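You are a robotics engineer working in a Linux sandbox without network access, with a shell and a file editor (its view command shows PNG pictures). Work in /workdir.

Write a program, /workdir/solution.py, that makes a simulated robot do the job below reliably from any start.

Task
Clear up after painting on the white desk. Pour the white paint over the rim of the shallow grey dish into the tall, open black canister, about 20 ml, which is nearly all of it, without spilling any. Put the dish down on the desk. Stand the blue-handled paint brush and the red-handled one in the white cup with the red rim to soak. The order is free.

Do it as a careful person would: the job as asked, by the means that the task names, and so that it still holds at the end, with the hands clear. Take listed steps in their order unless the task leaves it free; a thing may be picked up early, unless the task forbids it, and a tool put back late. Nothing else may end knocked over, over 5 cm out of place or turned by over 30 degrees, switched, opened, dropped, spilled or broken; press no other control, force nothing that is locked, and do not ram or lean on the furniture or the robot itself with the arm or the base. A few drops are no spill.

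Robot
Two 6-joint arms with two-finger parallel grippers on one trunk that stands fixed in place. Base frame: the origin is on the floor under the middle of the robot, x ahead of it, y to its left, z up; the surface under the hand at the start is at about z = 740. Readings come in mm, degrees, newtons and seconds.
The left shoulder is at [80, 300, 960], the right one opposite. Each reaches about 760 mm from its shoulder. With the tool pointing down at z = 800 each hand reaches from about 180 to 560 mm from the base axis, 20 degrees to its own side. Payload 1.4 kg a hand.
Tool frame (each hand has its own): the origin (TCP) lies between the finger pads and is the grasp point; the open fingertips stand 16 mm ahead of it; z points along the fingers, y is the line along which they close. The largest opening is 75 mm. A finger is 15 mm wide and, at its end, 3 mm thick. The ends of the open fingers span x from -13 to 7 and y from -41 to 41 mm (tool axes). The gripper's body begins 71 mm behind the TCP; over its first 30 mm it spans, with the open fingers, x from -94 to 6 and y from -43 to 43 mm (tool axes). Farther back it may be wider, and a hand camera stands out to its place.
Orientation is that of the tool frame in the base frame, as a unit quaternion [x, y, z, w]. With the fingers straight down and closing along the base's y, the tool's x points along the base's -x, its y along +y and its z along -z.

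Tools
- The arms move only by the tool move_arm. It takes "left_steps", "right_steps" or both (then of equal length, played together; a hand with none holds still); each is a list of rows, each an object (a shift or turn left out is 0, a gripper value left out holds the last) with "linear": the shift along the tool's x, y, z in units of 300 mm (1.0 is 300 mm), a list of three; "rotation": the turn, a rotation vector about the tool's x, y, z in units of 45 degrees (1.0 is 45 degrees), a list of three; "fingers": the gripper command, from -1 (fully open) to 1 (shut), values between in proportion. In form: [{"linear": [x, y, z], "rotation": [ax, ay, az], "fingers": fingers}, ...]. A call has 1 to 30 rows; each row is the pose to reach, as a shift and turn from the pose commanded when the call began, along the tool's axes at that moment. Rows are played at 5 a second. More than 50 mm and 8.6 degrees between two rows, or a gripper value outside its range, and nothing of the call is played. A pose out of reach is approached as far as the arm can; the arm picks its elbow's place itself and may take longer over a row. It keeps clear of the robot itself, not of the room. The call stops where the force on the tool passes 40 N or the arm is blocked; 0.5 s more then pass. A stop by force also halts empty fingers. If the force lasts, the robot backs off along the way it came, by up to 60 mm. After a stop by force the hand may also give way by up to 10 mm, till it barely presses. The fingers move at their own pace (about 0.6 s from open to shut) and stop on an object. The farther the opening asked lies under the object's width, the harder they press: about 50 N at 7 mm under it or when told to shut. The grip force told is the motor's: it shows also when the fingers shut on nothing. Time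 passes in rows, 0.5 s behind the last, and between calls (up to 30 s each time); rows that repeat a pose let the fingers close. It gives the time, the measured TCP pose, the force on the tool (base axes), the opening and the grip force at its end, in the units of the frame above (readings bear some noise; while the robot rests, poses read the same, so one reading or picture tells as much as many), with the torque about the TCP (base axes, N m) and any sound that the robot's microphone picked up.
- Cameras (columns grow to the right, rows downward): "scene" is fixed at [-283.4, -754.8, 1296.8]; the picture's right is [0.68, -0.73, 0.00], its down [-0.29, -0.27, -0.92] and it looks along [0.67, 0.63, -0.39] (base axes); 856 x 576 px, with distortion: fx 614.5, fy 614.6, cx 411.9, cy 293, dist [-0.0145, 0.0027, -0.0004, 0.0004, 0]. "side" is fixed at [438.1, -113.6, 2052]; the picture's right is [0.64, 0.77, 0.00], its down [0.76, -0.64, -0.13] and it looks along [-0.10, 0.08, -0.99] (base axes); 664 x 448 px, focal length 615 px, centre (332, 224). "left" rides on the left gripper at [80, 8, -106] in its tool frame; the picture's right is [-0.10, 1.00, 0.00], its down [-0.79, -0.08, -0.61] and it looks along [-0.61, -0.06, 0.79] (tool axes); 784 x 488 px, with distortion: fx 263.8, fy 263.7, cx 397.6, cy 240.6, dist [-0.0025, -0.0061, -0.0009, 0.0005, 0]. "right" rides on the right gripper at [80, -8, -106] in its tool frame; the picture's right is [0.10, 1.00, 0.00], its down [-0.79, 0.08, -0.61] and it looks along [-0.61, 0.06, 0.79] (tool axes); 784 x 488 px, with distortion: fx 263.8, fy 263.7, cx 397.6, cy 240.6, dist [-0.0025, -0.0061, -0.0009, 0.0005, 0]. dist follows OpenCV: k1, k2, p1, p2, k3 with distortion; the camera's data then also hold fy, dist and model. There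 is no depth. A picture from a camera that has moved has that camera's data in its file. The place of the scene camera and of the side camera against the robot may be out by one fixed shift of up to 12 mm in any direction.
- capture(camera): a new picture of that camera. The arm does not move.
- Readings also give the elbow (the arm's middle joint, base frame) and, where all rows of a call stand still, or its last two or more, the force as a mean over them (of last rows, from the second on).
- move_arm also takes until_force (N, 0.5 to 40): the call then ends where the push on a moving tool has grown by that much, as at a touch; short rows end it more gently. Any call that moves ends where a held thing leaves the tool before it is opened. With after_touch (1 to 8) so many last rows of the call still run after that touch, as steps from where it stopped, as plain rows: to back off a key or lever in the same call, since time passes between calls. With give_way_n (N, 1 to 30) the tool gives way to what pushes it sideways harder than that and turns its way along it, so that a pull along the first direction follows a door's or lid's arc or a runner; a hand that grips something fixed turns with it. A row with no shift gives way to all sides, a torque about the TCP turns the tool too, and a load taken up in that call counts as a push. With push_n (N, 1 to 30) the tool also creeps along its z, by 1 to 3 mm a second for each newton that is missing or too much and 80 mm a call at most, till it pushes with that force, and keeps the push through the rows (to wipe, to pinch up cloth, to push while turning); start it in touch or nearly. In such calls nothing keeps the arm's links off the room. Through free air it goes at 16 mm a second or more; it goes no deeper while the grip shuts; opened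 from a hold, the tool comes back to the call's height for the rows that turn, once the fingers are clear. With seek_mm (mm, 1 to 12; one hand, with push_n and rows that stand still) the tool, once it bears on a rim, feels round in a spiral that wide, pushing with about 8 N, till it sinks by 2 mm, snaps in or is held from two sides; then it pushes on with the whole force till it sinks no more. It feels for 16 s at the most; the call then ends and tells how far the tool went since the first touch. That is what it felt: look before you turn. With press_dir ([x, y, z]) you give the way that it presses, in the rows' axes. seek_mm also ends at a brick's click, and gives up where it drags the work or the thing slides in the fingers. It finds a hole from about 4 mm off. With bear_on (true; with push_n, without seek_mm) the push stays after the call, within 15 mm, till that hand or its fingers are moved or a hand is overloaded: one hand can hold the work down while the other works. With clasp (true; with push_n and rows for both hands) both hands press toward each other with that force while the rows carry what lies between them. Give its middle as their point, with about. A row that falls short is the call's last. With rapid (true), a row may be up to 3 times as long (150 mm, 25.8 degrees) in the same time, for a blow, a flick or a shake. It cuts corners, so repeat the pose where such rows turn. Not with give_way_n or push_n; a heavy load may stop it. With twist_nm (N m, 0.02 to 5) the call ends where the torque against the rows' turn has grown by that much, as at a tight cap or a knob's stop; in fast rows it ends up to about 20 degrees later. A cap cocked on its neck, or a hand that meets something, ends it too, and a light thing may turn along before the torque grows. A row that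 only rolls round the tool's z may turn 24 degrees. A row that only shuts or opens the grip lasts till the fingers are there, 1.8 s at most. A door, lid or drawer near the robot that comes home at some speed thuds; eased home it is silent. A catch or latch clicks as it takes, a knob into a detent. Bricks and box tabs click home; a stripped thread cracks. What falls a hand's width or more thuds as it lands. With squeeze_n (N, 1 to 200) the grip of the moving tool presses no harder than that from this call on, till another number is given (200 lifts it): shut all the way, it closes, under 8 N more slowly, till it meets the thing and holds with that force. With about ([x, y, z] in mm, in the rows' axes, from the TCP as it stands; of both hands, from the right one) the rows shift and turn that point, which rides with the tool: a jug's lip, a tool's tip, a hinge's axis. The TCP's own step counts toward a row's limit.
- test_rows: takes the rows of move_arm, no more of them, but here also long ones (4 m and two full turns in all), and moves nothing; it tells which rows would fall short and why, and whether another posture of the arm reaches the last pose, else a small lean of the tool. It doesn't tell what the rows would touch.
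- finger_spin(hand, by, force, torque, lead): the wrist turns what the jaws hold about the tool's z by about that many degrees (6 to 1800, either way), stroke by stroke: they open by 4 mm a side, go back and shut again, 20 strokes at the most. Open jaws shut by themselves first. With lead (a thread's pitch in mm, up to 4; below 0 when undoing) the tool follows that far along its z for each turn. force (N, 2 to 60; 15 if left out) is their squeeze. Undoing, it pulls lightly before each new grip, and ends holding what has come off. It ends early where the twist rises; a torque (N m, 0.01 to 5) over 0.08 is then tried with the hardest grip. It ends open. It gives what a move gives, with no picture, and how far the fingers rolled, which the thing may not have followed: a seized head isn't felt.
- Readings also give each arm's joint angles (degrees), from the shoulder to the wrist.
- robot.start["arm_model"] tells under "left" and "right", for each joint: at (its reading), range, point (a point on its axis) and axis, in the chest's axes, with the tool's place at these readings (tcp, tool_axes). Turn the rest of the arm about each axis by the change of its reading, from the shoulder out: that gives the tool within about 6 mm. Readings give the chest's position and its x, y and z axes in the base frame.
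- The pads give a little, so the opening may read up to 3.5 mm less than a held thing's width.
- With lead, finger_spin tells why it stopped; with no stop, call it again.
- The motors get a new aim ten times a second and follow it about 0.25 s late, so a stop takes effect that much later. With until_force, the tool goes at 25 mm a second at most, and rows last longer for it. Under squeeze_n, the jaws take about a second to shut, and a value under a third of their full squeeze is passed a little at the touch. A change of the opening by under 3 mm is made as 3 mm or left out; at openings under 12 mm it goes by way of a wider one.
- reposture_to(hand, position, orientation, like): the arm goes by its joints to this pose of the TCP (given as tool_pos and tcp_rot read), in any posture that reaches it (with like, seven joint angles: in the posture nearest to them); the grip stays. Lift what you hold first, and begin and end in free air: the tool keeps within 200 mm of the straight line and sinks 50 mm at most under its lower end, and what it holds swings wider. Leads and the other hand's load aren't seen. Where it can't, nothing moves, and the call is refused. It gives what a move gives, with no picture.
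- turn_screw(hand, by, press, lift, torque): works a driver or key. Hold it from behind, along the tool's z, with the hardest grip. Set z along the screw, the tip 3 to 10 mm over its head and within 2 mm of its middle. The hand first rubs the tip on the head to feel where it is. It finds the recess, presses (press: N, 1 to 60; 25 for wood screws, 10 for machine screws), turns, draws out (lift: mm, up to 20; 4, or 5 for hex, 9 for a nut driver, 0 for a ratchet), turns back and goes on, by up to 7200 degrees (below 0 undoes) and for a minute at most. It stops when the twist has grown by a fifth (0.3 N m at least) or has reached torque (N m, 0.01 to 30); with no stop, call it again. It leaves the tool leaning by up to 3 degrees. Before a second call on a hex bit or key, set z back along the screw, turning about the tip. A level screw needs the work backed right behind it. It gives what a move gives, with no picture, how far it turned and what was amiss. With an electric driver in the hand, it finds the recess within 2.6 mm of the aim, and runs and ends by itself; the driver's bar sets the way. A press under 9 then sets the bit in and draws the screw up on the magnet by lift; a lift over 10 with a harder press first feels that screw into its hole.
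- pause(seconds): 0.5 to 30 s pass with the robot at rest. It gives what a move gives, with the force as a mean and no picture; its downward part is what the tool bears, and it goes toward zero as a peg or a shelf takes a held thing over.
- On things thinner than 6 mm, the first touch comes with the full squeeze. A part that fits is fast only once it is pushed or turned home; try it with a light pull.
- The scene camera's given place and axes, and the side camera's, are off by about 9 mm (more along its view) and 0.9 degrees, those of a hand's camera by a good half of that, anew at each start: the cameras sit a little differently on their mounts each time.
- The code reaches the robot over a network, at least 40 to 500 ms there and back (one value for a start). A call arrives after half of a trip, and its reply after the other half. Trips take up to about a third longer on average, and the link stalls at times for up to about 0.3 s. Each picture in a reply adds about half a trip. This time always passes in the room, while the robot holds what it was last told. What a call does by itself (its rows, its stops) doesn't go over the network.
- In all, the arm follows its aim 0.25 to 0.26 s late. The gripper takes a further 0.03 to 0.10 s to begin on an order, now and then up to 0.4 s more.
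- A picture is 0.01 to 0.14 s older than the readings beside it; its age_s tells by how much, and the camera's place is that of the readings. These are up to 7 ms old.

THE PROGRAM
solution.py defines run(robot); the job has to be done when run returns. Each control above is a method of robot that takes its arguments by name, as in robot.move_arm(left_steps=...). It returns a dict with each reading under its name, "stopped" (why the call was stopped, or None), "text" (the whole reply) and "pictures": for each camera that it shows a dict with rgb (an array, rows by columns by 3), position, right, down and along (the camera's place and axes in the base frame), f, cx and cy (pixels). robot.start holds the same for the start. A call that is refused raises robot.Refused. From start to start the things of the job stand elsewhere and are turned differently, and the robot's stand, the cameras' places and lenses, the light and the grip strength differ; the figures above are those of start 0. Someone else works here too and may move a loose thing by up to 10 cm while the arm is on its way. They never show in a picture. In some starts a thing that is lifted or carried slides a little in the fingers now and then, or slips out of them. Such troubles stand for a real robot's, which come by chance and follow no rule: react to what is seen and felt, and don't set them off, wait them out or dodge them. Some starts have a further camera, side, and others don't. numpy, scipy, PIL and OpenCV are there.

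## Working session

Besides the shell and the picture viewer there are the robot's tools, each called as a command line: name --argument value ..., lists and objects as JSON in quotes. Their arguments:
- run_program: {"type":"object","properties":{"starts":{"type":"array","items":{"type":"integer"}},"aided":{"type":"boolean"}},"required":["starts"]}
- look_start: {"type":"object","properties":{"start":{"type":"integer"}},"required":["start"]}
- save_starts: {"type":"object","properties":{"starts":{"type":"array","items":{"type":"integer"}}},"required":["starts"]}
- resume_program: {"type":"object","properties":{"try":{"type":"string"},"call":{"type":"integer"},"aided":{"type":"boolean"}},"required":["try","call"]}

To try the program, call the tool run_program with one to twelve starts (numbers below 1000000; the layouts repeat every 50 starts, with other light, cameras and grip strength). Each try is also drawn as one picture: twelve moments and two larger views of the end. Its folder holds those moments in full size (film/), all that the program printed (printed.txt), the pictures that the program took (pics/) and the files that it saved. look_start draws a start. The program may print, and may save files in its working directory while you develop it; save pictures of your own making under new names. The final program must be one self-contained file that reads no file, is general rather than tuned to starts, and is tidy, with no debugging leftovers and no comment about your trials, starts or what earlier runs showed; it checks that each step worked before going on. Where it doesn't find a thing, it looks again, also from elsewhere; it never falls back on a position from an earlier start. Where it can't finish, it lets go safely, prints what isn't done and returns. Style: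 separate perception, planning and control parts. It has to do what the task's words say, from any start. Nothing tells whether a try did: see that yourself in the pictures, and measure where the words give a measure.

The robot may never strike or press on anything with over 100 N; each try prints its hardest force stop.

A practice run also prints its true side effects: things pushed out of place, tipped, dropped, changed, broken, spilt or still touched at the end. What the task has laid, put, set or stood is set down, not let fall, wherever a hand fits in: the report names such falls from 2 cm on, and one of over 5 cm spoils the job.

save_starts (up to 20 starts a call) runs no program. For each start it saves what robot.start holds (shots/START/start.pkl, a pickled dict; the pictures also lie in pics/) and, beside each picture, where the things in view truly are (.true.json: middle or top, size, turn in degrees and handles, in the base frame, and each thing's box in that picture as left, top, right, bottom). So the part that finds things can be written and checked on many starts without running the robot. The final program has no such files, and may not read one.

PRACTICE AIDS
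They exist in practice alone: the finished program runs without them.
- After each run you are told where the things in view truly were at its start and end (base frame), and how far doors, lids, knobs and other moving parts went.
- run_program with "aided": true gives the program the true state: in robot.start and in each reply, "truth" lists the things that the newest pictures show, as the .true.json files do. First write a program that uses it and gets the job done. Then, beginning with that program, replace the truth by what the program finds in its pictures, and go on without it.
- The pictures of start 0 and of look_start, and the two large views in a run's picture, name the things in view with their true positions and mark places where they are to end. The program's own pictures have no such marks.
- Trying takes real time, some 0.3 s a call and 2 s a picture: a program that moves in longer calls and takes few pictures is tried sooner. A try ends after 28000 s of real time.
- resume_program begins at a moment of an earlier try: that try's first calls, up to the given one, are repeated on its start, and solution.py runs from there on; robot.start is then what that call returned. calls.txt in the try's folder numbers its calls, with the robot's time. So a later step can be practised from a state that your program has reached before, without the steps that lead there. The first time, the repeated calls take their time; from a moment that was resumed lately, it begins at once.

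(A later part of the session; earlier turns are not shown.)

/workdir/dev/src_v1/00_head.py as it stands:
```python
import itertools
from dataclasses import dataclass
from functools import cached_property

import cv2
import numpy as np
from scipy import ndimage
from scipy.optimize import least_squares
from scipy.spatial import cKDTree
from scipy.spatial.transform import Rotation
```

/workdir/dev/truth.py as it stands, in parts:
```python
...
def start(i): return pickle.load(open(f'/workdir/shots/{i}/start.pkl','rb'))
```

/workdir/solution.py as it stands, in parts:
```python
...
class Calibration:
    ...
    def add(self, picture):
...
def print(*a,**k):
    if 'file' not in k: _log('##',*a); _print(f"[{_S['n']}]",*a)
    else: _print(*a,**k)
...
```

```bash
cd /workdir; sed -n 31,230p src/20_camera.py; cat src/30_finders.py
```

```text
        self.refresh()

    @staticmethod
    def stated_pose(data):
        axes = np.array([data["right"], data["down"], data["along"]], float).T
        return pose(Rotation.from_matrix(axes).as_matrix(), data["position"])

    def refresh(self):
        self.tool = self.kinematics.true_pose(self.read_tool)
        self.camera = self.tool @ self.mount @ mount_error(self.kinematics.errors)
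        self.eye = self.camera[:3, 3]
        for name in ("hidden", "tone"):
            self.__dict__.pop(name, None)

    def normalised(self, pixels):
        """Rays through pixels in the camera's axes, with z = 1."""
        pixels = np.asarray(pixels, float).reshape(-1, 1, 2)
        flat = cv2.undistortPoints(pixels, self.matrix, self.distortion).reshape(-1, 2)
        return np.column_stack([flat, np.ones(len(flat))])

    def project(self, points):
        """Pixels of base-frame points; those behind or far beside the camera land far outside."""
        local = (np.asarray(points, float) - self.eye) @ self.camera[:3, :3]
        depth = np.maximum(local[..., 2], 1.0)
        x, y = local[..., 0] / depth, local[..., 1] / depth
        k1, k2, p1, p2, k3 = self.distortion
        r2 = np.minimum(x * x + y * y, 4.0)
        gain = 1 + r2 * (k1 + r2 * (k2 + r2 * k3))
        bent = np.stack([x * gain + 2 * p1 * x * y + p2 * (r2 + 2 * x * x),
                         y * gain + 2 * p2 * x * y + p1 * (r2 + 2 * y * y)], -1)
        pixels = bent * np.diag(self.matrix)[:2] + self.matrix[:2, 2]
        return np.where(((local[..., 2] > 1) & (r2 < 4))[..., None], pixels, -1000.0)

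    @cached_property
    def hidden(self):
        """Mask of the pixels that the camera's own gripper covers."""
        mask = np.zeros(self.rgb.shape[:2], np.uint8)
        for part in gripper_parts(self.opening):
            pixels = self.project(transform(self.tool, part))
            cv2.fillConvexPoly(mask, cv2.convexHull(np.int32(pixels[pixels[:, 0] > -999])), 1)
        return cv2.dilate(mask, np.ones((5, 5), np.uint8)) > 0

    @cached_property
    def tone(self):
        """Colours as shares of the desk's white; NaN where the gripper is in the way."""
        colours = cv2.GaussianBlur(self.rgb.astype(np.float32), (0, 0), 0.6)
        colours[self.hidden] = np.nan
        desk = read_pixels(colours, self.project(level_grid(WORK_AREA, 10.0, DESK))).reshape(-1, 3)
        if np.isfinite(desk[:, 0]).sum() < 50:
            desk = colours[::4, ::4].reshape(-1, 3)
        desk = desk[np.isfinite(desk[:, 0])]
        low, high = np.percentile(desk.sum(1), (65, 92))
        return colours / np.median(desk[(desk.sum(1) >= low) & (desk.sum(1) <= high)], axis=0)

    def sample(self, points):
        """Tones seen at base-frame points; NaN where they are out of view."""
        return read_pixels(self.tone, self.project(points))


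def find_features(picture):
    """Rays and descriptors of a picture's keypoints, apart from those near the gripper."""
    grey = cv2.cvtColor(picture.rgb, cv2.COLOR_RGB2GRAY)
    grey = np.clip(grey * (200.0 / np.percentile(grey, 95)), 0, 255).astype(np.uint8)
    detector = cv2.SIFT_create(nfeatures=1500, contrastThreshold=0.02, enable_precise_upscale=True)
    points, descriptors = detector.detectAndCompute(
        grey, cv2.erode(np.uint8(~picture.hidden), np.ones((15, 15), np.uint8)))
    if len(points) < 2:
        return np.zeros((2, 3)), np.zeros((2, 128), np.float32)
    return picture.normalised([p.pt for p in points]), np.sqrt(descriptors / descriptors.sum(1, keepdims=True))


def match_features(first, second, most=70):
    """Pairs of rays to the keypoints that two pictures share."""
    likeness = first[1] @ second[1].T
    best = likeness.argmax(1)
    gaps = np.maximum(1 + np.partition(-likeness, 1, axis=1)[:, :2], 0)
    sure = np.flatnonzero((gaps[:, 0] < 0.62 * gaps[:, 1]) & (likeness.argmax(0)[best] == np.arange(len(best))))
    if len(sure) > most:
        sure = sure[np.linspace(0, len(sure) - 1, most).astype(int)]
    return np.column_stack([first[0][sure], second[0][best[sure]]])


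def find_fingertips(pictures):
    """Rays to the two open fingertips: the ends of what is dark in all of one hand's pictures."""
    lightest = np.max([cv2.GaussianBlur(p.rgb.mean(2), (0, 0), 0.6) for p in pictures], 0)
    tips = []
    for column, row in pictures[0].project(transform(pictures[0].tool, OPEN_FINGERTIPS)).astype(int):
        window = cv2.resize(lightest[row - 35:row + 35, column - 35:column + 35], None, fx=4, fy=4)
        labels = ndimage.label(window < np.percentile(window, (3, 60)).mean())[0]
        if not labels[-1].any():
            return None
        rows, columns = np.nonzero(labels == np.bincount(labels[-1][labels[-1] > 0]).argmax())
        tips.append([(columns[rows < rows.min() + 8].mean() + 0.5) / 4 + column - 35.5, rows.min() / 4 + row - 35.5])
    return pictures[0].normalised(tips)


def soften(values, scale):
    """Residuals whose squares grow only slowly beyond `scale`."""
    return np.sign(values) * np.sqrt(np.log1p((values / scale) ** 2))


class Calibration:
    """Finds the errors of both arms from what their pictures have in common.

    Matched rays must meet, those that meet near the desk must meet on it, and the fingertips
    must show where the gripper has them.
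    """

    def __init__(self, models, mounts):
        self.models, self.mounts = models, mounts
        self.pictures, self.features, self.fingertips = [], [], {}
        self.matches = np.zeros((0, 8))

    def add(self, picture):
        features = find_features(picture)
        for index, earlier in enumerate(self.features):
            rays = match_features(earlier, features)
            pair = np.tile([index, len(self.pictures)], (len(rays), 1))
            self.matches = np.vstack([self.matches, np.column_stack([pair, rays])])
        self.pictures.append(picture)
        self.features.append(features)

    def cameras(self, errors):
        cameras = np.zeros((len(self.pictures), 4, 4))
        read = np.array([picture.read_tool for picture in self.pictures])
        for model, mount, own in zip(self.models, self.mounts, errors):
            mine = np.array([picture.kinematics is model for picture in self.pictures])
            cameras[mine] = model.true_pose(read[mine], own) @ mount @ mount_error(own)
        return cameras

    def meet(self, errors, matches):
        """For each match: the rays' miss (px), where they meet and that height's mm per px."""
        cameras, focal = self.cameras(errors), self.pictures[0].matrix[0, 0]
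        a, b = cameras[matches[:, 0].astype(int)], cameras[matches[:, 1].astype(int)]
        u = unit(np.einsum("nij,nj->ni", a[:, :3, :3], matches[:, 2:5]))
        v = unit(np.einsum("nij,nj->ni", b[:, :3, :3], matches[:, 5:8]))
        baseline = b[:, :3, 3] - a[:, :3, 3]
        along, normal = unit(baseline), np.cross(u, v)
        spread = np.sqrt(np.maximum(2 - dot(along, u) ** 2 - dot(along, v) ** 2, 1e-6))
        sine2 = np.maximum(dot(normal, normal), 1e-9)
        depth = dot(np.cross(baseline, v), normal) / sine2
        return (focal * dot(along, normal) / spread, a[:, :3, 3] + depth[:, None] * u,
                0.3 + 1.4 * np.abs(depth * u[:, 2]) / (focal * np.sqrt(sine2)))

    def priors(self, errors):
        parts = [((errors - Kinematics.USUAL_ERRORS) / Kinematics.ERROR_SPREAD).ravel()]
        for model, mount, own in zip(self.models, self.mounts, errors):
            if self.fingertips.get(model) is not None:
                tips = transform(inverse(mount @ mount_error(own)), OPEN_FINGERTIPS)
                miss = (tips[:, :2] / tips[:, 2:] - self.fingertips[model][:, :2]).ravel()
                parts.append(4 * soften(miss, 0.012))
        return np.concatenate(parts)

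    def fit(self, errors, tolerance, desk_band=0.0):
        miss, points, slack = self.meet(errors, self.matches)
        near = np.abs(miss) < 5 * tolerance
        on_desk = ((np.abs(points[:, 2] - DESK) < desk_band) & (slack < 5))[near]

        def residuals(flat):
            trial = flat.reshape(errors.shape)
            miss, points, slack = self.meet(trial, self.matches[near])
            heights = (points[on_desk, 2] - DESK) / slack[on_desk]
            return np.r_[0.5 * soften(miss, tolerance), 0.5 * soften(heights, tolerance), self.priors(trial)]

        return least_squares(residuals, errors.ravel(), x_scale=np.tile(Kinematics.ERROR_SPREAD, len(errors)),
                             max_nfev=10, ftol=1e-4).x.reshape(errors.shape)

    def solve(self, stages):
        """Fits in stages of (tolerance, desk band), sets the errors; tells how many matches agree."""
        errors = np.array([model.errors for model in self.models])
        for tolerance, desk_band in stages:
            errors = self.fit(errors, tolerance, desk_band)
        for model, own in zip(self.models, errors):
            model.errors = own
        for picture in self.pictures:
            picture.refresh()
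        return int((np.abs(self.meet(errors, self.matches)[0]) < 1).sum())

    def solve_afresh(self):
        for model in self.models:
            self.fingertips[model] = find_fingertips(
                [p for p in self.pictures if p.kinematics is model and p.opening > FULL_OPENING - 2])
        return self.solve([(12.0, 0.0), (4.0, 0.0), (1.5, 0.0), (1.0, 12.0), (0.5, 4.0)])

    def landmarks(self):
        """The points in the room where matched rays meet well."""
        miss, points, slack = self.meet(np.array([model.errors for model in self.models]), self.matches)
        return points[(np.abs(miss) < 1.2) & (slack < 9)]

    def refine(self, picture):
        self.add(picture)
        return self.solve([(1.5, 5.0), (0.5, 4.0)])


# ======================================================================================
# Perception: finding the things in calibrated pictures
# ======================================================================================

def area_around(point, reach):
    return np.array([point[:2] - reach, point[:2] + reach])


def mean_of_seen(layers, least=1):
    """Mean over the first axis that skips NaN; NaN where fewer than `least` layers have a value."""
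    count = np.isfinite(layers).sum(0)
    return np.where(count >= least, np.nansum(layers, 0) / np.maximum(count, 1), np.nan)


def mean_under(values, kernel):
    """Mean under a sliding kernel; NaN where most of it lies on what isn't seen."""
    seen, total = (cv2.filter2D(np.float32(layer), -1, np.float32(kernel), borderType=cv2.BORDER_CONSTANT)
                   for layer in (np.isfinite(values), np.nan_to_num(values)))
    return np.where(seen > 0.45 * kernel.sum(), total / np.maximum(seen, 1e-3), np.nan)


def peaks(score, count, spacing):
    """Indices of the highest local maxima that lie above zero."""
    score = np.nan_to_num(score)
    found = np.argwhere((score == ndimage.maximum_filter(score, spacing)) & (score > 0))
    return [tuple(index) for index in found[np.argsort(-score[tuple(found.T)])[:count]]]


def vessel_likeness(vessel, picture, area, step):
    radii = step * np.hypot(*np.ogrid[-24:25, -24:25])
    levels = {height: vessel.tint(picture.sample(level_grid(area, step, DESK + height)))
              for height, _, _ in vessel.tinted + vessel.plain}
    tinted, plain = ([mean_under(levels[height], (radii >= inner) & (radii < outer))
                      for height, inner, outer in zones] for zones in (vessel.tinted, vessel.plain))
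    return np.min(tinted, 0) - np.max(plain, 0)


def silhouette(vessel, frame, eye, count=64):
    """Evenly spread points (vessel frame) on the outline of its tinted wall, seen from `eye`."""
    points = np.vstack([vessel.ring(vessel.band), vessel.ring(vessel.height)])
    rays = points - transform(inverse(frame), eye)
    axes = Rotation.align_vectors([rays.mean(0)], [UP])[0].as_matrix()
    flat = (rays @ axes)[:, :2] / np.maximum(rays @ axes[:, 2:], 1.0)
    hull = cv2.convexHull(np.float32(1000 * flat), returnPoints=False).ravel()
    loop = points[np.r_[hull, hull[0]]]
    run = np.r_[0, np.cumsum(np.linalg.norm(np.diff(loop, axis=0), axis=1))]
    stations = np.linspace(0, run[-1], count, endpoint=False)
    return np.column_stack([np.interp(stations, run, loop[:, k]) for k in range(3)])


def outline_edges(vessel, frame, picture, reach):
    """Looks across the expected outline for the step in tint.

    Gives the outline points that show one, their edge pixels and normals, and the number of
    outline points in view.
    """
    points = silhouette(vessel, frame, picture.eye)
    pixels = picture.project(transform(frame, points))
    tangents = np.roll(pixels, -1, 0) - np.roll(pixels, 1, 0)
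    normals = unit(tangents[:, ::-1] * (1, -1))
    offsets = np.arange(-reach - 1.0, reach + 1.1, 0.5)
    across = vessel.tint(read_pixels(picture.tone, pixels[:, None] + offsets[:, None] * normals[:, None]))
    steps, offsets = across[:, :-4] - across[:, 4:], offsets[2:-2]
    seen = np.isfinite(steps[:, len(offsets) // 2]) & (np.abs(tangents).max(1) < 300)
    steps = np.nan_to_num(steps)
    best = (steps * np.exp(-0.5 * (offsets / reach) ** 2)).argmax(1)
    weights = np.maximum(steps, 1e-6) ** 2 * (np.abs(offsets - offsets[best, None]) < 1.1)
    edges = pixels + normals * (weights @ offsets / weights.sum(1))[:, None]
    sharp = seen & (steps[np.arange(len(best)), best] > vessel.contrast)
    return points[sharp], edges[sharp], normals[sharp], seen.sum()


def fit_outline(vessel, pictures, place, spread, reaches=(8, 5, 3)):
    """Moves a vessel till its outline lies on the pictures' edges.

    `place(change, picture)` is its pose after a change that is expected within `spread`. Gives
    the change and, for each picture, how many outline points agree and how many are in view.
    """
    def misses(change):
        return [dot(picture.project(transform(place(change, picture), points)) - edges, normals)
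                for picture, (points, edges, normals, _) in zip(pictures, found)]

    change = np.zeros(len(spread))
    for reach in reaches:
        found = [outline_edges(vessel, place(change, picture), picture, reach) for picture in pictures]
        change = least_squares(lambda trial: np.concatenate(misses(trial) + [trial / spread]), change,
                               loss="cauchy", f_scale=reach / 4, max_nfev=8).x
    return (change, np.array([(np.abs(miss) < 1.6).sum() for miss in misses(change)]),
            np.array([entry[3] for entry in found]))


def fit_vessel(vessel, pictures, guess):
    """The middle of the foot of a vessel that stands near a guess, and the share of outline seen."""
    change, agreeing, in_view = fit_outline(
        vessel, pictures, lambda shift, _: pose(position=guess + np.r_[shift, 0]), np.array([20.0, 20.0]))
    return guess + np.r_[change, 0], agreeing.sum() / max(in_view.sum(), 40, 16 * len(pictures))


def find_vessel(vessel, pictures, area, guess=None):
    """The middle of the standing vessel's foot, or None."""
    step, margin = 3.0, np.array([[-66.0], [66.0]])
    score = mean_of_seen([vessel_likeness(vessel, picture, area + margin, step) for picture in pictures],
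                         least=len(pictures) / 5)
    grid = level_grid(area + margin, step, DESK)
    guesses = [grid[index] for index in peaks(score, 4, 13)] + ([] if guess is None else [guess])
    place, support = max((fit_vessel(vessel, pictures, guess) for guess in guesses),
                         key=lambda fit: fit[1], default=(None, 0))
    return place if support > 0.45 else None


@dataclass
class Brush:
    """A brush as a line: the tip of its bristles and the direction that they point in."""

    tip: np.ndarray
    direction: np.ndarray

    def at(self, distance):
        """Points at these distances from the tip."""
        return self.tip - np.multiply.outer(distance, self.direction)

    def seen_from(self, frame):
        return Brush(transform(inverse(frame), self.tip), self.direction @ frame[:3, :3])


def thin_marks(tint, pictures, points, width):
    """How far the tint stands out at points of a grid, in streaks no wider than `width` cells."""
    layers = np.array([tint(picture.sample(points)) for picture in pictures], np.float32)
    for layer in layers:
        layer -= cv2.morphologyEx(np.nan_to_num(layer), cv2.MORPH_OPEN, np.ones(width, np.uint8))
    return mean_of_seen(np.minimum(layers, 0.45), least=len(pictures) / 6)


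def trace_handle(tint, pictures, plane, middle, direction):
    """Follows a handle that lies near this line of a plane; gives the brush and the share seen."""
    along, aside = np.arange(-130.0, 131.0), np.arange(-10.0, 10.1, 0.5)
    for _ in range(3):
        across = np.cross(plane[:3, 2], direction)
        strip = middle + along[:, None, None] * direction + aside[:, None] * across
        marks = thin_marks(tint, pictures, strip, (1, 33))
        seen, marks = np.isfinite(marks[:, len(aside) // 2]), np.nan_to_num(marks)
        mass = np.maximum(marks - 0.06, 0).sum(1)
        tinted = seen * (np.clip(mass / 0.5, 0, 2) - 1)
        centre = along[np.argmax(np.convolve(tinted, np.ones(int(HANDLE_LENGTH) + 1), "same"))]
        used = (np.abs(along - centre) < HANDLE_LENGTH / 2) & (tinted > 0)
        if used.sum() < 40:
            return None, 0.0
        offsets = np.maximum(marks[used] - 0.06, 0) @ aside / mass[used]
        slope, offset = np.polyfit(along[used] - centre, offsets, 1)
        middle, direction = middle + centre * direction + offset * across, unit(direction + slope * across)
    along = along - centre
    head = np.nan_to_num(thin_marks(darkness, pictures, strip, (1, 33))[:, np.abs(aside) < 3]).mean(1)
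    beyond = (np.abs(along) > HANDLE_LENGTH / 2 + 4) & (np.abs(along) < BRUSH_LENGTH - HANDLE_LENGTH / 2 - 4)
    taper = np.polyfit(along[used], np.log(mass[used]), 1)[0] * HANDLE_LENGTH
    direction = direction * np.sign(taper + 20 * np.mean(head[beyond] * np.sign(along[beyond])))
    brush = Brush(middle + (BRUSH_LENGTH - HANDLE_LENGTH / 2) * direction, direction)
    return brush, (marks[used].max(1) > 0.2).sum() / HANDLE_LENGTH


def find_brush(tint, pictures, plane, area):
    """The brush with a handle of this tint that lies in a plane, within an area of it; or None."""
    step = 2.0
    grid = transform(plane, level_grid(area, step, 0.0))
    marks = thin_marks(tint, pictures, grid, (9, 9))
    cells = step * np.stack(np.mgrid[-35:36, -35:36], -1)
    lines = heading(np.arange(0, 180, 3.0))
    scores = np.nan_to_num([mean_under(marks, (np.abs(cells @ line[:2]) < HANDLE_LENGTH / 2)
                                       & (np.abs(cells @ np.cross(UP, line)[:2]) < 2.5)) for line in lines])
    for index in peaks(scores.max(0) - 0.07, 3, 25):
        direction = plane[:3, :3] @ lines[scores[(slice(None), *index)].argmax()]
        brush, share = trace_handle(tint, pictures, plane, grid[index], direction)
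        if share > 0.6:
            return brush
    return None


def find_clutter(landmarks):
    """Posts (x, y, radius, top) that stand for whatever else rises from the desk."""
    points = landmarks[(landmarks[:, 2] > DESK + 15) & (landmarks[:, 2] < DESK + 220)
                       & (np.abs(landmarks[:, :2] - WORK_AREA.mean(0)) < np.ptp(WORK_AREA, axis=0) * 0.65).all(1)]
    for reach, least in ((8, 2), (30, 9)):
        if len(points):
            points = points[cKDTree(points).query_ball_point(points, reach, return_length=True) >= least]
    posts = np.zeros((0, 4))
    for x, y, z in points[np.argsort(-points[:, 2])]:
        if not (np.hypot(posts[:, 0] - x, posts[:, 1] - y) < 14).any():
            posts = np.vstack([posts, (x, y, 26.0, z + 36)])
    return posts
```

```bash
cd /workdir; cat src/40_planning.py src/47_brush_plan.py; dev/build.sh final; awk 'length>120' solution.py | wc -l; python3 - <<'E'
import ast,re,collections
s=open('/workdir/solution.py').read(); t=ast.parse(s)
defs=set()
for n in ast.walk(t):
    if isinstance(n,(ast.FunctionDef,ast.ClassDef)): defs.add(n.name)
for n in t.body:
    if isinstance(n,ast.Assign):
        for x in ast.walk(n.targets[0]):
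            if isinstance(x,ast.Name): defs.add(x.id)
    if isinstance(n,(ast.Import,ast.ImportFrom)):
        for a in n.names: defs.add(a.asname or a.name)
c=collections.Counter(re.findall(r'\w+',s))
print('used once:',[d for d in defs if c[d]<2])
print([ (m.start(),m.group()) for m in re.finditer(r'open\(|print\(|pickle|truth|start \d|trial run',s)])
E
head -c 600 solution.py; python3 -m pyflakes solution.py 2>&1 | head
```

```text
# ======================================================================================
# Planning: free space, routes and viewpoints
# ======================================================================================

class Trouble(Exception):
    """A step can't be planned or didn't work as planned."""


NO_SPHERES = np.zeros((0, 4))
ARM_GAP = 45.0
CRUISE = DESK + 200.0


def spheres_at(points, radius):
    return np.concatenate([points, np.full(points.shape[:-1] + (1,), radius)], -1)


def brush_spheres(brush, start=0.0):
    return spheres_at(brush.at(np.arange(start, BRUSH_LENGTH + 1, 7.0)), 5.0)


def gaps_to_posts(spheres, posts):
    """Distance of each sphere from the nearest upright post (x, y, radius, top)."""
    aside = np.hypot(spheres[..., None, 0] - posts[:, 0], spheres[..., None, 1] - posts[:, 1]) - posts[:, 2]
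    above = spheres[..., None, 2] - posts[:, 3]
    gaps = np.where((aside > 0) & (above > 0), np.hypot(aside, above), np.maximum(aside, above))
    return gaps.min(-1, initial=1e3) - spheres[..., 3]


def gaps_to_spheres(spheres, others):
    squares = (dot(spheres[..., :3], spheres[..., :3])[..., None] + dot(others[:, :3], others[:, :3])
               - 2 * spheres[..., :3] @ others[:, :3].T)
    return (np.sqrt(np.maximum(squares, 0)) - others[:, 3]).min(-1, initial=1e3) - spheres[..., 3]


def arm_spheres(kinematics, tools, opening, load=NO_SPHERES):
    """For each tool pose: spheres round the load, the hand, the wrist and the arm's links."""
    local = np.vstack([load, hand_spheres(opening)])
    hand = local[:, :3] @ np.swapaxes(tools[:, :3, :3], 1, 2) + tools[:, None, :3, 3]
    angles = kinematics.solve(tools)[0]
    shoulder, elbow, knuckle, wrist = np.moveaxis(kinematics.forward(angles)[1], 1, 0)
    motor = wrist + 55 * np.cross(unit(wrist - knuckle), np.cross(UP, heading(angles[:, 0])))
    links = [wrist, motor] + [a + share * (b - a) for a, b in ((knuckle, elbow), (elbow, shoulder))
                              for share in (0.0, 0.2, 0.4, 0.6, 0.8)]
    radii = np.r_[local[:, 3], np.full(len(links), 40.0)]
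    centres = np.concatenate([hand, np.stack(links, 1)], 1)
    return np.concatenate([centres, np.broadcast_to(radii[:, None], (len(tools), len(radii), 1))], 2)


class Room:
    """Where the things on the desk were last seen."""

    def __init__(self):
        self.clutter = np.zeros((0, 4))
        self.places = {}        # of the vessels
        self.missing = set()    # vessels that no longer show in their places
        self.lying = {}         # brushes on the desk, by name
        self.standing = {}      # brushes in the cup, by name, as seen from the cup's foot

    def posts(self, without=()):
        rows = [(*place[:2], vessel.radius, DESK + vessel.height)
                for vessel, place in self.places.items() if vessel not in without]
        return np.vstack([self.clutter, *rows])

    def in_cup(self):
        return [Brush(brush.tip + self.places[CUP], brush.direction) for brush in self.standing.values()]


class Space:
    """The room as one arm meets it with a given opening and load, beside the other arm."""

    def __init__(self, kinematics, room, opening, load=NO_SPHERES, without=(), other_arm=NO_SPHERES):
        self.kinematics, self.opening, self.load, self.other_arm = kinematics, opening, load, other_arm
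        self.posts = room.posts(without)
        self.brushes = np.vstack([NO_SPHERES] + [brush_spheres(brush, 80.0) for brush in room.in_cup()])

    def freedom(self, tools):
        """At each tool pose, the mm left to the nearest thing, to the other arm or to a limit."""
        tools = np.array(tools)
        result = 2 * self.kinematics.margin(tools.reshape(-1, 4, 4))
        within = result > -20
        spheres = arm_spheres(self.kinematics, tools.reshape(-1, 4, 4)[within], self.opening, self.load)
        body = spheres[:, len(self.load) + 2:]
        result[within] = np.min([result[within],
                                 gaps_to_posts(spheres, self.posts).min(1),
                                 gaps_to_spheres(spheres, self.brushes).min(1),
                                 gaps_to_spheres(spheres, self.other_arm).min(1) - ARM_GAP,
                                 (body[..., 2] - body[..., 3]).min(1) - DESK], 0)
        return result.reshape(tools.shape[:-2])

    def swing(self, start, goal):
        """Poses along the way on which all joints turn evenly."""
        first, last = self.kinematics.solve(np.array([start, goal]))[0]
        shares = np.linspace(0, 1, 2 + int(np.abs(last - first).max() / 2.5))
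        path = self.kinematics.forward(first + shares[:, None] * (last - first))[0]
        return np.array([start, *path[1:-1], goal])

    def route(self, start, goal, level=False):
        """A free path: up, across and down. With `level` the tool crosses on a straight line.

        Long ways lead at the cruising height if they can, over all that may be moved about.
        """
        def lifted(tool, height, draw):
            back = -draw * heading(bearing(tool[:3, 3] - self.kinematics.base))
            return shifted(tool, max(height - tool[2, 3], 0) * (UP + back))

        ends = self.freedom([start, goal])
        best, best_spare = None, -12.0
        heights = min(start[2, 3], goal[2, 3]) + np.arange(0, 330, 35)
        if np.hypot(*(goal - start)[:2, 3]) > 40:
            heights = sorted(heights, key=lambda height: max(height - CRUISE, 2 * (CRUISE - height)))
        for height, draw in itertools.product(heights, (0.0, 0.5, 1.2)):
            a, b = (lifted(end, height, draw) for end in (start, goal))
            across = densify([a, b]) if level else self.swing(a, b)
            path = np.concatenate([densify([start, a])[:-1], across, densify([b, goal])[1:]])
            needed = np.min([np.full(len(path), 22.0)] + [
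                room + 0.15 * np.linalg.norm(path[:, :3, 3] - end[:3, 3], axis=1)
                for room, end in zip(ends, (start, goal))], 0)
            limits = 2 * self.kinematics.margin(path)
            freedom = self.freedom(path)
            spare = np.where(freedom >= limits, freedom - np.minimum(needed, 3), freedom - needed).min()
            if spare > -2:
                return path
            if spare > best_spare and freedom.min() > min(4, *ends):
                best, best_spare = path, spare
        if best is None:
            raise Trouble("there is no free way for the arm")
        return best


def plan_views(space, sample, targets, liking):
    """Tool poses from which the hand's camera sees the target points, the best first.

    `sample` is any picture of that camera at the present opening; `liking` rates eye points.
    """
    outward = np.sign(space.kinematics.base[1])
    turns = [attitude(-outward * yaw, lean) for yaw in range(-30, 101, 26) for lean in (5, 25, 45, 65)]
    spots = corners(range(280, 581, 60), outward * np.arange(-80, 401, 60), (900, 955, 1010, 1065))
    tools = np.array([pose(matrix, spot) for matrix in turns for spot in spots])
    tools = tools[space.kinematics.margin(tools) > 8]
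    eyes = (tools @ sample.mount)[:, :3, 3]
    local = (targets - tools[:, None, :3, 3]) @ tools[:, :3, :3]
    open_view = cv2.erode(np.float32(~sample.hidden), np.ones((31, 31)), borderValue=0)
    visible = read_pixels(open_view, sample.project(transform(sample.tool, local))) > 0.5
    sights = eyes - targets.mean(0)
    rating = liking(eyes) - np.abs(np.linalg.norm(sights, axis=1) - 240) / 100 - 6 * np.abs(unit(sights)[:, 2] - 0.55)
    chosen = np.argsort(-8 * visible.mean(1) - rating)[:500]
    chosen = chosen[space.freedom(tools[chosen]) > 25][:120]
    rays = spheres_at(targets[:, None] + np.linspace(0.1, 0.9, 12)[:, None]
                      * (eyes[chosen, None, None] - targets[:, None]), 0.0)
    clear = np.minimum(gaps_to_posts(rays, space.posts), gaps_to_spheres(rays, space.other_arm)).min(2) > 0
    return tools[chosen[np.argsort(-8 * (visible[chosen] & clear).mean(1) - rating[chosen])]]


# ======================================================================================
# Planning: the brushes
# ======================================================================================

BRUSH_OPENING = 26.0
RELEASE_OPENING = 44.0
BRUSH_PINCH = np.array([1.0, 0.0, 12.0])    # where the handle's axis passes between the pads
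BRUSH_LEAN = 4.0
GRIP_DISTANCE = 120.0                       # from the tip of the bristles
HELD_DIRECTION = turn(LEFT, -BRUSH_LEAN) @ FORWARD
HELD_BRUSH = Brush(BRUSH_PINCH + GRIP_DISTANCE * HELD_DIRECTION, HELD_DIRECTION)    # in the tool frame
CUP_SURROUNDINGS = np.vstack([CUP.ring(CUP.height + 3, 6), CUP.ring(140, 4) * (1.8, 1.8, 1)])


def hovering(kinematics, tool, lift):
    """A pose over a pinch, drawn back a little to where the arm reaches more easily."""
    return shifted(tool, lift * UP - lift**2 / 200 * heading(bearing(tool[..., :3, 3] - kinematics.base)))


def plan_brush_pick(space, brush):
    """The best tool pose to pinch a lying brush, and its merit.

    An outstretched arm moves jerkily. To gain reach the tool may bank a little, or stand askew:
    the closing pads then turn the brush.
    """
    choices = list(itertools.product(range(-30, 31, 6), range(-22, 23, 2)))
    matrices = [attitude(bearing(-brush.direction) + skew, -BRUSH_LEAN, bank) for skew, bank in choices]
    tools = np.array([pose(matrix, brush.at(GRIP_DISTANCE) - matrix @ BRUSH_PINCH) for matrix in matrices])
    freedom = space.freedom([hovering(space.kinematics, tools, lift) for lift in (8, 35, 70)]).min(0)
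    ease = np.clip(space.kinematics.margin(tools), 0, 20) / 2
    merit = np.minimum(freedom, 12) + ease - [(skew / 9) ** 2 + (bank / 3.5) ** 2 for skew, bank in choices]
    merit[freedom < 3] -= 100
    return tools[merit.argmax()], merit.max()


@dataclass
class Dip:
    """A way to stand a brush in the cup: how it is to lean, and whence the hand comes."""

    tilt: float
    towards: float
    aside: float
    yaw: float

    @property
    def direction(self):
        return -turn(heading(self.towards + 90), self.tilt) @ UP

    def tips(self, cup):
        """The way of the bristles: over the cup, in its mouth, half way down and on its floor."""
        run = (CUP.height - CUP_FLOOR) * np.tan(np.radians(self.tilt))
        aside = self.aside * heading(self.towards + 90)
        floor = cup + aside + (4 - run / 2) * heading(self.towards) + (CUP_FLOOR + 2) * UP
        mouth = cup + aside + (2 + run / 4) * heading(self.towards) + CUP.height * UP
        return np.array([mouth + 25 * UP, mouth, (mouth + floor) / 2, floor])

    def tools(self, cup, held):
        def axes(direction, ahead):
            across = unit(np.cross(ahead, direction))
            return np.column_stack([direction, across, np.cross(direction, across)])

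        matrix = axes(self.direction, heading(self.yaw)) @ axes(held.direction, UP).T
        return np.array([pose(matrix, tip - matrix @ held.tip) for tip in self.tips(cup)])

    def wall_gap(self):
        """The least room between the brush and the cup's wall."""
        run = (CUP.height - CUP_FLOOR) * np.tan(np.radians(self.tilt))
        return CUP.foot_radius - 2 - BRUSH_RADIUS - np.hypot(run / 2 - 4, self.aside)


def retreat(tool):
    """The way of the opened hand from a brush that it has stood in the cup."""
    back = -unit(tool[:3, 2] * (1, 1, 0.5))
    return np.array([shifted(tool, 30 * back), shifted(tool, 65 * back), shifted(tool, 80 * back + 50 * UP)])


def plan_dip(kinematics, room, held):
    """The best way to stand the held brush in the cup, and its merit.

    The first brush is leaned away from the hand, to leave room for the next.
    """
    cup, first = room.places[CUP], not room.standing
    ahead = bearing(cup - kinematics.base)
    dips = [Dip(tilt, ahead + towards, aside, ahead + yaw) for tilt in (8, 14, 20, 26) for towards in range(0, 360, 30)
            for aside in (-8, 0, 8) for yaw in range(-60, 61, 20)]
    tools = np.array([dip.tools(cup, held) for dip in dips])
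    reached = kinematics.margin(tools).min(1) > 1
    if not reached.any():
        return None, -np.inf
    dips, tools = list(itertools.compress(dips, reached)), tools[reached]
    leaving = np.array([[way[-1], *retreat(way[-1])] for way in tools])
    freedom = np.minimum(Space(kinematics, room, 6.0).freedom(tools).min(1),
                         Space(kinematics, room, RELEASE_OPENING).freedom(leaving).min(1))
    shafts = brush_spheres(held)[:, :3] @ np.swapaxes(tools[..., :3, :3], 2, 3) + tools[..., None, :3, 3]
    others = np.vstack([NO_SPHERES] + [brush_spheres(brush) for brush in room.in_cup()])
    beside = gaps_to_spheres(spheres_at(shafts, 3.0), others).min((1, 2))
    merit = np.minimum(freedom, 16) + np.minimum(beside, 6) + [
        min(dip.wall_gap(), 12) - abs(dip.yaw - ahead) / 30 - abs(dip.tilt - 20) / 4
        + 4 * first * np.cos(np.radians(dip.towards - dip.yaw)) for dip in dips]
    merit[freedom < 2] -= 100
    return dips[merit.argmax()], merit.max()


1844 solution.py
0
used once: []
[(87212, 'print('), (87663, 'print(')]
import itertools
from contextlib import suppress
from dataclasses import dataclass
from functools import cached_property

import cv2
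import numpy as np
from scipy import ndimage
from scipy.optimize import least_squares
from scipy.spatial import cKDTree
from scipy.spatial.transform import Rotation

# ======================================================================================
# Geometry and kinematics (mm and degrees; poses are 4 x 4 matrices in the base frame)
# ======================================================================================

FORWARD, LEFT, UP = np.eye(3)
POINT
python3.13: No module named pyflakes
```

```bash
cd /workdir && cat dev/build.sh && ls src && sed -n 1,80p src/00_head.py && wc -l solution.py
```

```text
#!/bin/bash
# build.sh [probe.py] : sources (+probe) + recorder ; build.sh final : sources only
cd /workdir
if [ "$1" = final ]; then cat src/*.py > solution.py; else cat src/*.py $@ dev/rec.py > solution.py; fi
python3 -m py_compile solution.py && wc -l solution.py
00_head.py
10_geometry.py
15_things.py
20_camera.py
30_finders.py
35_held.py
40_planning.py
45_pour_plan.py
47_brush_plan.py
60_control.py
65_workplace.py
70_job.py
import itertools
from contextlib import suppress
from dataclasses import dataclass
from functools import cached_property

import cv2
import numpy as np
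from scipy import ndimage
from scipy.optimize import least_squares
from scipy.spatial import cKDTree
from scipy.spatial.transform import Rotation

1844 solution.py
```

```bash
cd /workdir && cat src/70_job.py; grep -n "^# ---\|^# ===" solution.py
```

```text
# ======================================================================================
# The job: the paint
# ======================================================================================

ATTEMPTS = 6


class PaintStep:
    """Pours the paint from the dish into the canister and puts the dish down."""

    def __init__(self, place):
        self.place, self.room = place, place.room
        self.arm = self.grip = self.first_grip = self.pour = None
        self.tilt, self.picks = 0.0, 0
        self.poured = self.done = False

    @property
    def name(self):
        return "putting the dish down" if self.poured else "pouring the paint and putting the dish down"

    def attempt(self):
        self.picks += 1
        self.pick_up()
        if not self.poured:
            self.carry_to_canister()
            self.empty()
        self.put_down()
        if self.sight_dish(self.arm.look()) is None:
            self.place.place_of(DISH)
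        self.done = True

    def recover(self):
        if self.arm is not None and self.arm.holding:
            self.put_down()
        elif self.arm is not None:
            self.place.let_go(self.arm)
        self.tilt = 0.0

    def sight_dish(self, picture):
        """Notes where a close picture shows the standing dish; gives that with its seeming height, or None."""
        seen = find_standing_dish(picture, self.room.places[DISH])
        if seen is None:
            self.room.missing.add(DISH)
        else:
            self.room.places[DISH] = np.r_[seen[:2], DESK]
        return seen

    def measure_grip(self):
        """Looks how the dish sits in the fingers, and gives the picture."""
        for _ in range(2):
            picture = self.arm.look()
            grip = find_held_dish(picture, self.first_grip) if self.arm.holding else None
            if grip is not None:
                self.grip = grip
                return picture
        raise Trouble("the dish isn't held as it should be")

    def check_hold(self):
        self.measure_grip()
        if transform(self.grip, DISH_PINCH)[2] > SHALLOWEST_PINCH and self.picks < ATTEMPTS - 2:
            raise Trouble("the dish has slid towards the fingertips")

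    def pick_up(self):
        self.place.place_of(CANISTER)
        self.place.place_of(DISH)
        options = [(*plan_dish_pick(arm.kinematics, self.room), arm) for arm in self.place.free_arms()]
        merit, self.grip, stand, arm = max(options, key=lambda option: option[0])
        if merit < -50:
            raise Trouble("no hand can both lift the dish and pour from it")
        self.arm = arm
        self.place.park(self.place.other(arm))
        arm.set_fingers(DISH_OPENING)
        self.place.travel(arm, shifted(stand @ self.grip, HOVER * UP))
        self.place.calibration.refine(self.place.glance(arm))
        self.aim_at_dish(stand, self.place.calibration.pictures[-1], 20.0)
        above = shifted(stand @ self.grip, 20 * UP)
        arm.follow([above], STEADY)
        arm.settle(above)
        self.aim_at_dish(stand, arm.look(), 6.0)
        arm.land(stand @ self.grip)
        arm.set_fingers(0)
        if not arm.holding:
            raise Trouble("the fingers missed the dish's wall")
        self.grip = self.first_grip = inverse(stand) @ arm.pose
        arm.follow([shifted(arm.pose, 30 * UP)], GENTLE)
        self.check_hold()
        self.first_grip = self.grip

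    def aim_at_dish(self, stand, picture, tolerance):
        """Corrects the dish's pose `stand` by a close picture, as long as it hasn't been moved."""
        seen = self.sight_dish(picture)
        if seen is None or np.linalg.norm(seen - stand[:3, 3]) > tolerance:
            raise Trouble("the dish isn't where it was")
        stand[:3, 3] = seen

    def carry(self, goal):
        """Carries the level dish to a pose, and looks after each leg how it sits in the fingers."""
        path = self.place.route(self.arm, goal @ self.grip, dish_spheres(self.grip), (DISH,), level=True)
        for leg in np.array_split(path @ inverse(self.grip), np.ceil(len(path) / 9)):
            self.arm.follow(leg @ self.grip, STEADY)
            self.check_hold()

    def carry_to_canister(self):
        """Brings the dish over the canister, which the other hand then watches."""
        arm, watcher = self.arm, self.place.other(self.arm)
        for _ in range(ATTEMPTS):
            canister = self.place.place_of(CANISTER)
            self.pour, merit = plan_pour(Space(arm.kinematics, self.room, arm.opening, without=(DISH,)),
                                         canister, self.grip)
            if merit < -50:
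                raise Trouble("the canister is out of reach")
            self.place.park(watcher)
            self.carry(self.pour.dish_at(canister, 0))
            tools = self.pour.tools(canister, self.grip, np.linspace(0, FULL_TILT, 4))
            sweep = arm_spheres(arm.kinematics, tools, arm.opening, dish_spheres(self.grip)).reshape(-1, 4)
            seen = self.place.watch(watcher, canister + np.vstack([CANISTER.ring(20, 6), CANISTER.ring(190, 6)]),
                                    lambda picture: self.place.sight(CANISTER, picture), sweep)
            if seen is None:
                self.room.missing.add(CANISTER)
            elif np.linalg.norm(seen - canister) < 12:
                return
        raise Trouble("the canister doesn't stay in its place")

    def tilt_to(self, tilt):
        tilts = np.linspace(self.tilt, tilt, 2 + int(abs(tilt - self.tilt) / 10))[1:]
        tools = self.pour.tools(self.room.places[CANISTER], self.grip, tilts)
        self.arm.follow(tools, GENTLE if tilt > self.tilt else STEADY)
        self.tilt = tilt
        self.arm.settle(tools[-1], tolerance=10.0, tries=1)

    def check_canister(self):
        known = self.room.places[CANISTER]
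        place, support = fit_vessel(CANISTER, [self.place.other(self.arm).look()], known)
        if support < 0.25 or np.linalg.norm(place - known) > 10:
            self.room.missing.add(CANISTER)
            raise Trouble("the canister isn't where it was")

    def empty(self):
        """Tilts the dish step by step till nearly all of the paint has run out."""
        for tilt in (10, 20, 28, 36, 44):
            self.tilt_to(tilt)
            self.measure_grip()
            self.check_canister()
        for tilt in (POURING_TILT, FULL_TILT, FULL_TILT):
            self.tilt_to(tilt)
            self.arm.rest(3.0)
            self.poured = paint_left(self.measure_grip(), self.grip) < 3.5
            if self.poured:
                return
            self.check_canister()
        raise Trouble("the paint doesn't run out of the dish")

    def put_down(self):
        """Levels the held dish and stands it on the desk."""
        arm = self.arm
        if self.tilt:
            self.tilt_to(0)
        self.place.park(self.place.other(arm))
        stand = plan_dish_rest(arm.kinematics, self.room, self.grip)
        self.room.places[DISH] = stand[:3, 3]
        self.place.travel(arm, shifted(stand @ self.grip, 25 * UP), STEADY,
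                          load=dish_spheres(self.grip), without=(DISH,), level=True)
        with suppress(Trouble):
            self.measure_grip()
        if not arm.holding:
            raise Trouble("the dish slipped out")
        arm.follow([shifted(stand @ self.grip, 8 * UP)], GENTLE)
        arm.land(stand @ self.grip)
        self.place.let_go(arm)


# ======================================================================================
# The job: the brushes
# ======================================================================================

class BrushStep:
    """Stands one brush in the cup, bristles down."""

    def __init__(self, place, brush):
        self.place, self.room, self.brush, self.tint = place, place.room, brush, BRUSH_TINTS[brush]
        self.name = f"standing the {brush} in the cup"
        self.arm = self.pinch = self.held = None

    @property
    def done(self):
        return self.brush in self.room.standing

    def attempt(self):
        self.place.place_of(CUP)
        if self.brush not in self.room.lying and self.held is not None:
            self.look_into_cup([self.brush])
        if not self.done:
            self.pick_up()
            self.lower(self.carry_to_cup())
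            self.look_into_cup([*self.room.standing, self.brush])
        if not self.done:
            raise Trouble(f"the {self.brush} doesn't show in the cup")

    def recover(self):
        """Lays the brush back where it lay, if it is held."""
        arm = self.arm
        if arm is None:
            return
        if arm.holding:
            self.place.park(self.place.other(arm))
            self.place.travel(arm, hovering(arm.kinematics, self.pinch, 70), load=brush_spheres(self.held))
            arm.follow([shifted(self.pinch, 14 * UP)], STEADY)
            arm.step_to(shifted(self.pinch, 2 * UP))
            self.room.lying[self.brush] = HELD_BRUSH.seen_from(inverse(self.pinch))
        self.place.let_go(arm)

    def choose_hand(self, brush):
        """The arm that can best take the lying brush to the cup, and its tool pose for the pinch."""
        options = [(*plan_brush_pick(Space(arm.kinematics, self.room, BRUSH_OPENING), brush), arm)
                   for arm in self.place.free_arms()]
        for tool, merit, arm in sorted(options, key=lambda option: -option[1]):
            if merit > -50 and plan_dip(arm.kinematics, self.room, HELD_BRUSH)[1] > -50:
                return arm, tool
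        raise Trouble(f"no hand reaches both the {self.brush} and the cup")

    def pick_up(self):
        if self.brush not in self.room.lying:
            self.room.lying[self.brush] = self.place.search(
                self.brush, lambda pictures: find_brush(self.tint, pictures, DESK_PLANE, WORK_AREA))
        known = self.room.lying[self.brush]
        self.arm, tool = self.choose_hand(known)
        arm = self.arm
        self.place.park(self.place.other(arm))
        arm.set_fingers(BRUSH_OPENING)
        self.place.travel(arm, hovering(arm.kinematics, tool, 70))
        picture = self.place.glance(arm)
        self.place.calibration.refine(picture)
        seen = find_brush(self.tint, [picture], DESK_PLANE, area_around(known.at(BRUSH_LENGTH / 2), 190))
        del self.room.lying[self.brush]
        if seen is None:
            raise Trouble(f"the {self.brush} isn't where it was")
        if np.linalg.norm(seen.at(np.array([0, 150])) - known.at(np.array([0, 150])), axis=1).max() > 20:
            self.room.lying[self.brush] = seen
            raise Trouble(f"the {self.brush} has been moved")
        self.pinch = shifted(tool, seen.at(GRIP_DISTANCE) - known.at(GRIP_DISTANCE))
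        arm.follow([shifted(self.pinch, 14 * UP)], STEADY)
        arm.settle(shifted(self.pinch, 14 * UP))
        for opening in (12, 0):
            arm.land(self.pinch)
            arm.set_fingers(opening)
        if not arm.holding:
            raise Trouble(f"the fingers missed the {self.brush}")
        self.held = HELD_BRUSH
        arm.follow([hovering(arm.kinematics, self.pinch, lift) for lift in (25, 60)], STEADY)
        if not arm.holding or find_held_brush(self.tint, [(arm.look(), arm.pose)], self.held) is None:
            raise Trouble(f"the {self.brush} isn't held as it should be")

    def carry_to_cup(self):
        """Brings the brush over the cup, where the other hand measures both; gives the way in."""
        arm, watcher = self.arm, self.place.other(self.arm)
        for _ in range(ATTEMPTS):
            cup, held = self.place.place_of(CUP), self.held
            dip, merit = plan_dip(arm.kinematics, self.room, held)
            if merit < -50:
                raise Trouble("the cup is out of reach")
            tools = dip.tools(cup, held)
            self.place.park(watcher)
            self.place.travel(arm, tools[0], load=brush_spheres(held))
            if not arm.holding:
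                raise Trouble(f"the {self.brush} slipped out")
            self.measure_over_cup(tools)
            if (CUP not in self.room.missing and np.linalg.norm(self.room.places[CUP] - cup) < 15
                    and np.linalg.norm(self.held.tip - held.tip) < 25):
                return dip.tools(self.room.places[CUP], self.held)
        raise Trouble("the cup doesn't stay in its place")

    def measure_over_cup(self, tools):
        """Has the other hand look where the cup stands and how the brush sits in the fingers."""
        def measure(picture):
            views.append((picture, arm.pose))
            found["cup"] = self.place.sight(CUP, picture)
            found["brush"] = find_held_brush(self.tint, views, self.held)
            return None if any(value is None for value in found.values()) else found

        arm, cup = self.arm, self.room.places[CUP]
        views, found = [(arm.look(), arm.pose)], {"cup": None, "brush": None}
        sweep = arm_spheres(arm.kinematics, np.vstack([tools, retreat(tools[-1])]), RELEASE_OPENING).reshape(-1, 4)
        targets = np.vstack([cup + CUP_SURROUNDINGS, transform(tools[0], self.held.at(np.arange(20, 101, 20)))])
        self.place.watch(self.place.other(arm), targets, measure, sweep,
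                         lambda eyes: 4 * np.abs(unit(eyes - targets.mean(0)) @ tools[0][:3, 1]))
        if found["brush"] is None:
            raise Trouble(f"the {self.brush} isn't held as it should be")
        self.held = found["brush"]
        if found["cup"] is None:
            self.room.missing.add(CUP)

    def lower(self, tools):
        """Stands the brush on the cup's floor and leaves it there."""
        arm = self.arm
        arm.follow([shifted(tools[1], 8 * UP)], STEADY)
        arm.settle(shifted(tools[1], 8 * UP), tolerance=2.0)
        for tool in tools[2:]:
            arm.step_to(tool, STEADY)
            arm.settle(tool, tolerance=2.5, tries=1)
        arm.set_fingers(RELEASE_OPENING)
        arm.follow(retreat(arm.pose), STEADY)

    def look_into_cup(self, names):
        """Notes which of these brushes stand in the cup; looks from elsewhere while any doesn't show."""
        def note(picture):
            pictures.append(picture)
            cup = self.place.sight(CUP, picture)
            for name in set(names) - set(seen):
                brush = None if cup is None else find_standing_brush(BRUSH_TINTS[name], pictures, cup)
                if brush is not None:
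                    seen[name] = brush
            return seen if len(seen) == len(names) else None

        watcher, pictures, seen = self.place.other(self.arm), [self.arm.look()], {}
        note(watcher.look())
        for arm in (watcher, self.arm):
            if len(seen) < len(names):
                self.room.standing.update(seen)
                self.place.park(self.place.other(arm))
                self.place.watch(arm, self.room.places[CUP] + CUP_SURROUNDINGS, note)
        for name in names:
            self.room.standing.pop(name, None)
        self.room.standing.update(seen)


# ======================================================================================
# The job as a whole
# ======================================================================================

def carry_out(step):
    """Tries a step till it has worked, leaving the hands empty; gives the last trouble if it never does."""
    trouble = None
    for _ in range(ATTEMPTS):
        try:
            step.attempt()
            return None
        except Exception as error:
            trouble = error
        for _ in range(3):
            with suppress(Exception):
                step.recover()
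                break
    return trouble


def run(robot):
    place = Workplace(robot)
    try:
        place.survey()
    except (Trouble, robot.Refused) as trouble:
        print(f"Nothing is done: {trouble}.")
        return
    steps = [PaintStep(place), *(BrushStep(place, brush) for brush in BRUSH_TINTS)]
    troubles = {}
    for step in steps + steps[1:]:
        if not step.done and not troubles.get(step):
            troubles[step] = carry_out(step)
    for arm in place.arms:
        with suppress(Trouble, robot.Refused):
            place.park(arm)
    for step in steps:
        if not step.done:
            print(f"Not done: {step.name} ({troubles[step] or 'it no longer shows there'}).")
13:# ======================================================================================
15:# ======================================================================================
205:# ======================================================================================
207:# ======================================================================================
301:# ======================================================================================
303:# ======================================================================================
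525:# ======================================================================================
527:# ======================================================================================
715:# ======================================================================================
717:# ======================================================================================
871:# ======================================================================================
873:# ======================================================================================
1025:# ======================================================================================
1027:# ======================================================================================
1124:# ======================================================================================
1126:# ======================================================================================
1227:# ======================================================================================
1229:# ======================================================================================
1333:# ======================================================================================
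1335:# ======================================================================================
1482:# ======================================================================================
1484:# ======================================================================================
1653:# ======================================================================================
1655:# ======================================================================================
1807:# ======================================================================================
1809:# ======================================================================================
```

```bash
cd /workdir && grep -A1 "^# ===" solution.py | grep "^# [A-Z]"; python3 - <<'E'
p='src/00_head.py'
s=open(p).read()
doc='''"""Clears up after painting: pours the dish into the canister, puts it down, and stands both brushes in the cup.

Perception fits models of the things to the pictures, planning picks hands, grips and free ways, and
control moves the arms. The job's steps join these, check each result and try again where one fails.
"""

'''
if not s.startswith('"""'):
    open(p,'w').write(doc+s)
E
dev/build.sh final; head -30 solution.py; awk 'length>120' solution.py | wc -l; grep -n "open(\|pickle\|truth\|imwrite\|print(" solution.py; md5sum solution.py
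```

```text
# Geometry and kinematics (mm and degrees; poses are 4 x 4 matrices in the base frame)
# What is known beforehand: the sizes of the gripper and of the things of the job
# Perception: pictures and self-calibration
# Perception: finding the things in calibrated pictures
# Perception: things in the hand and in the cup
# Planning: free space, routes and viewpoints
# Planning: the dish
# Planning: the brushes
# Control
# Control: moving about and keeping track of the things
# The job: the paint
# The job: the brushes
# The job as a whole
1850 solution.py
"""Clears up after painting: pours the dish into the canister, puts it down, and stands both brushes in the cup.

Perception fits models of the things to the pictures, planning picks hands, grips and free ways, and
control moves the arms. The job's steps join these, check each result and try again where one fails.
"""

import itertools
from contextlib import suppress
from dataclasses import dataclass
from functools import cached_property

import cv2
import numpy as np
from scipy import ndimage
from scipy.optimize import least_squares
from scipy.spatial import cKDTree
from scipy.spatial.transform import Rotation

# ======================================================================================
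# Geometry and kinematics (mm and degrees; poses are 4 x 4 matrices in the base frame)
# ======================================================================================

FORWARD, LEFT, UP = np.eye(3)
POINTING_DOWN = np.diag([-1.0, 1.0, -1.0])


def unit(v):
    v = np.asarray(v, float)
    return v / np.maximum(np.linalg.norm(v, axis=-1, keepdims=True), 1e-12)

0
1838:        print(f"Nothing is done: {trouble}.")
1850:            print(f"Not done: {step.name} ({troubles[step] or 'it no longer shows there'}).")
bb75a4b2fb31f8f0cdf930270c89ee0d  solution.py
```

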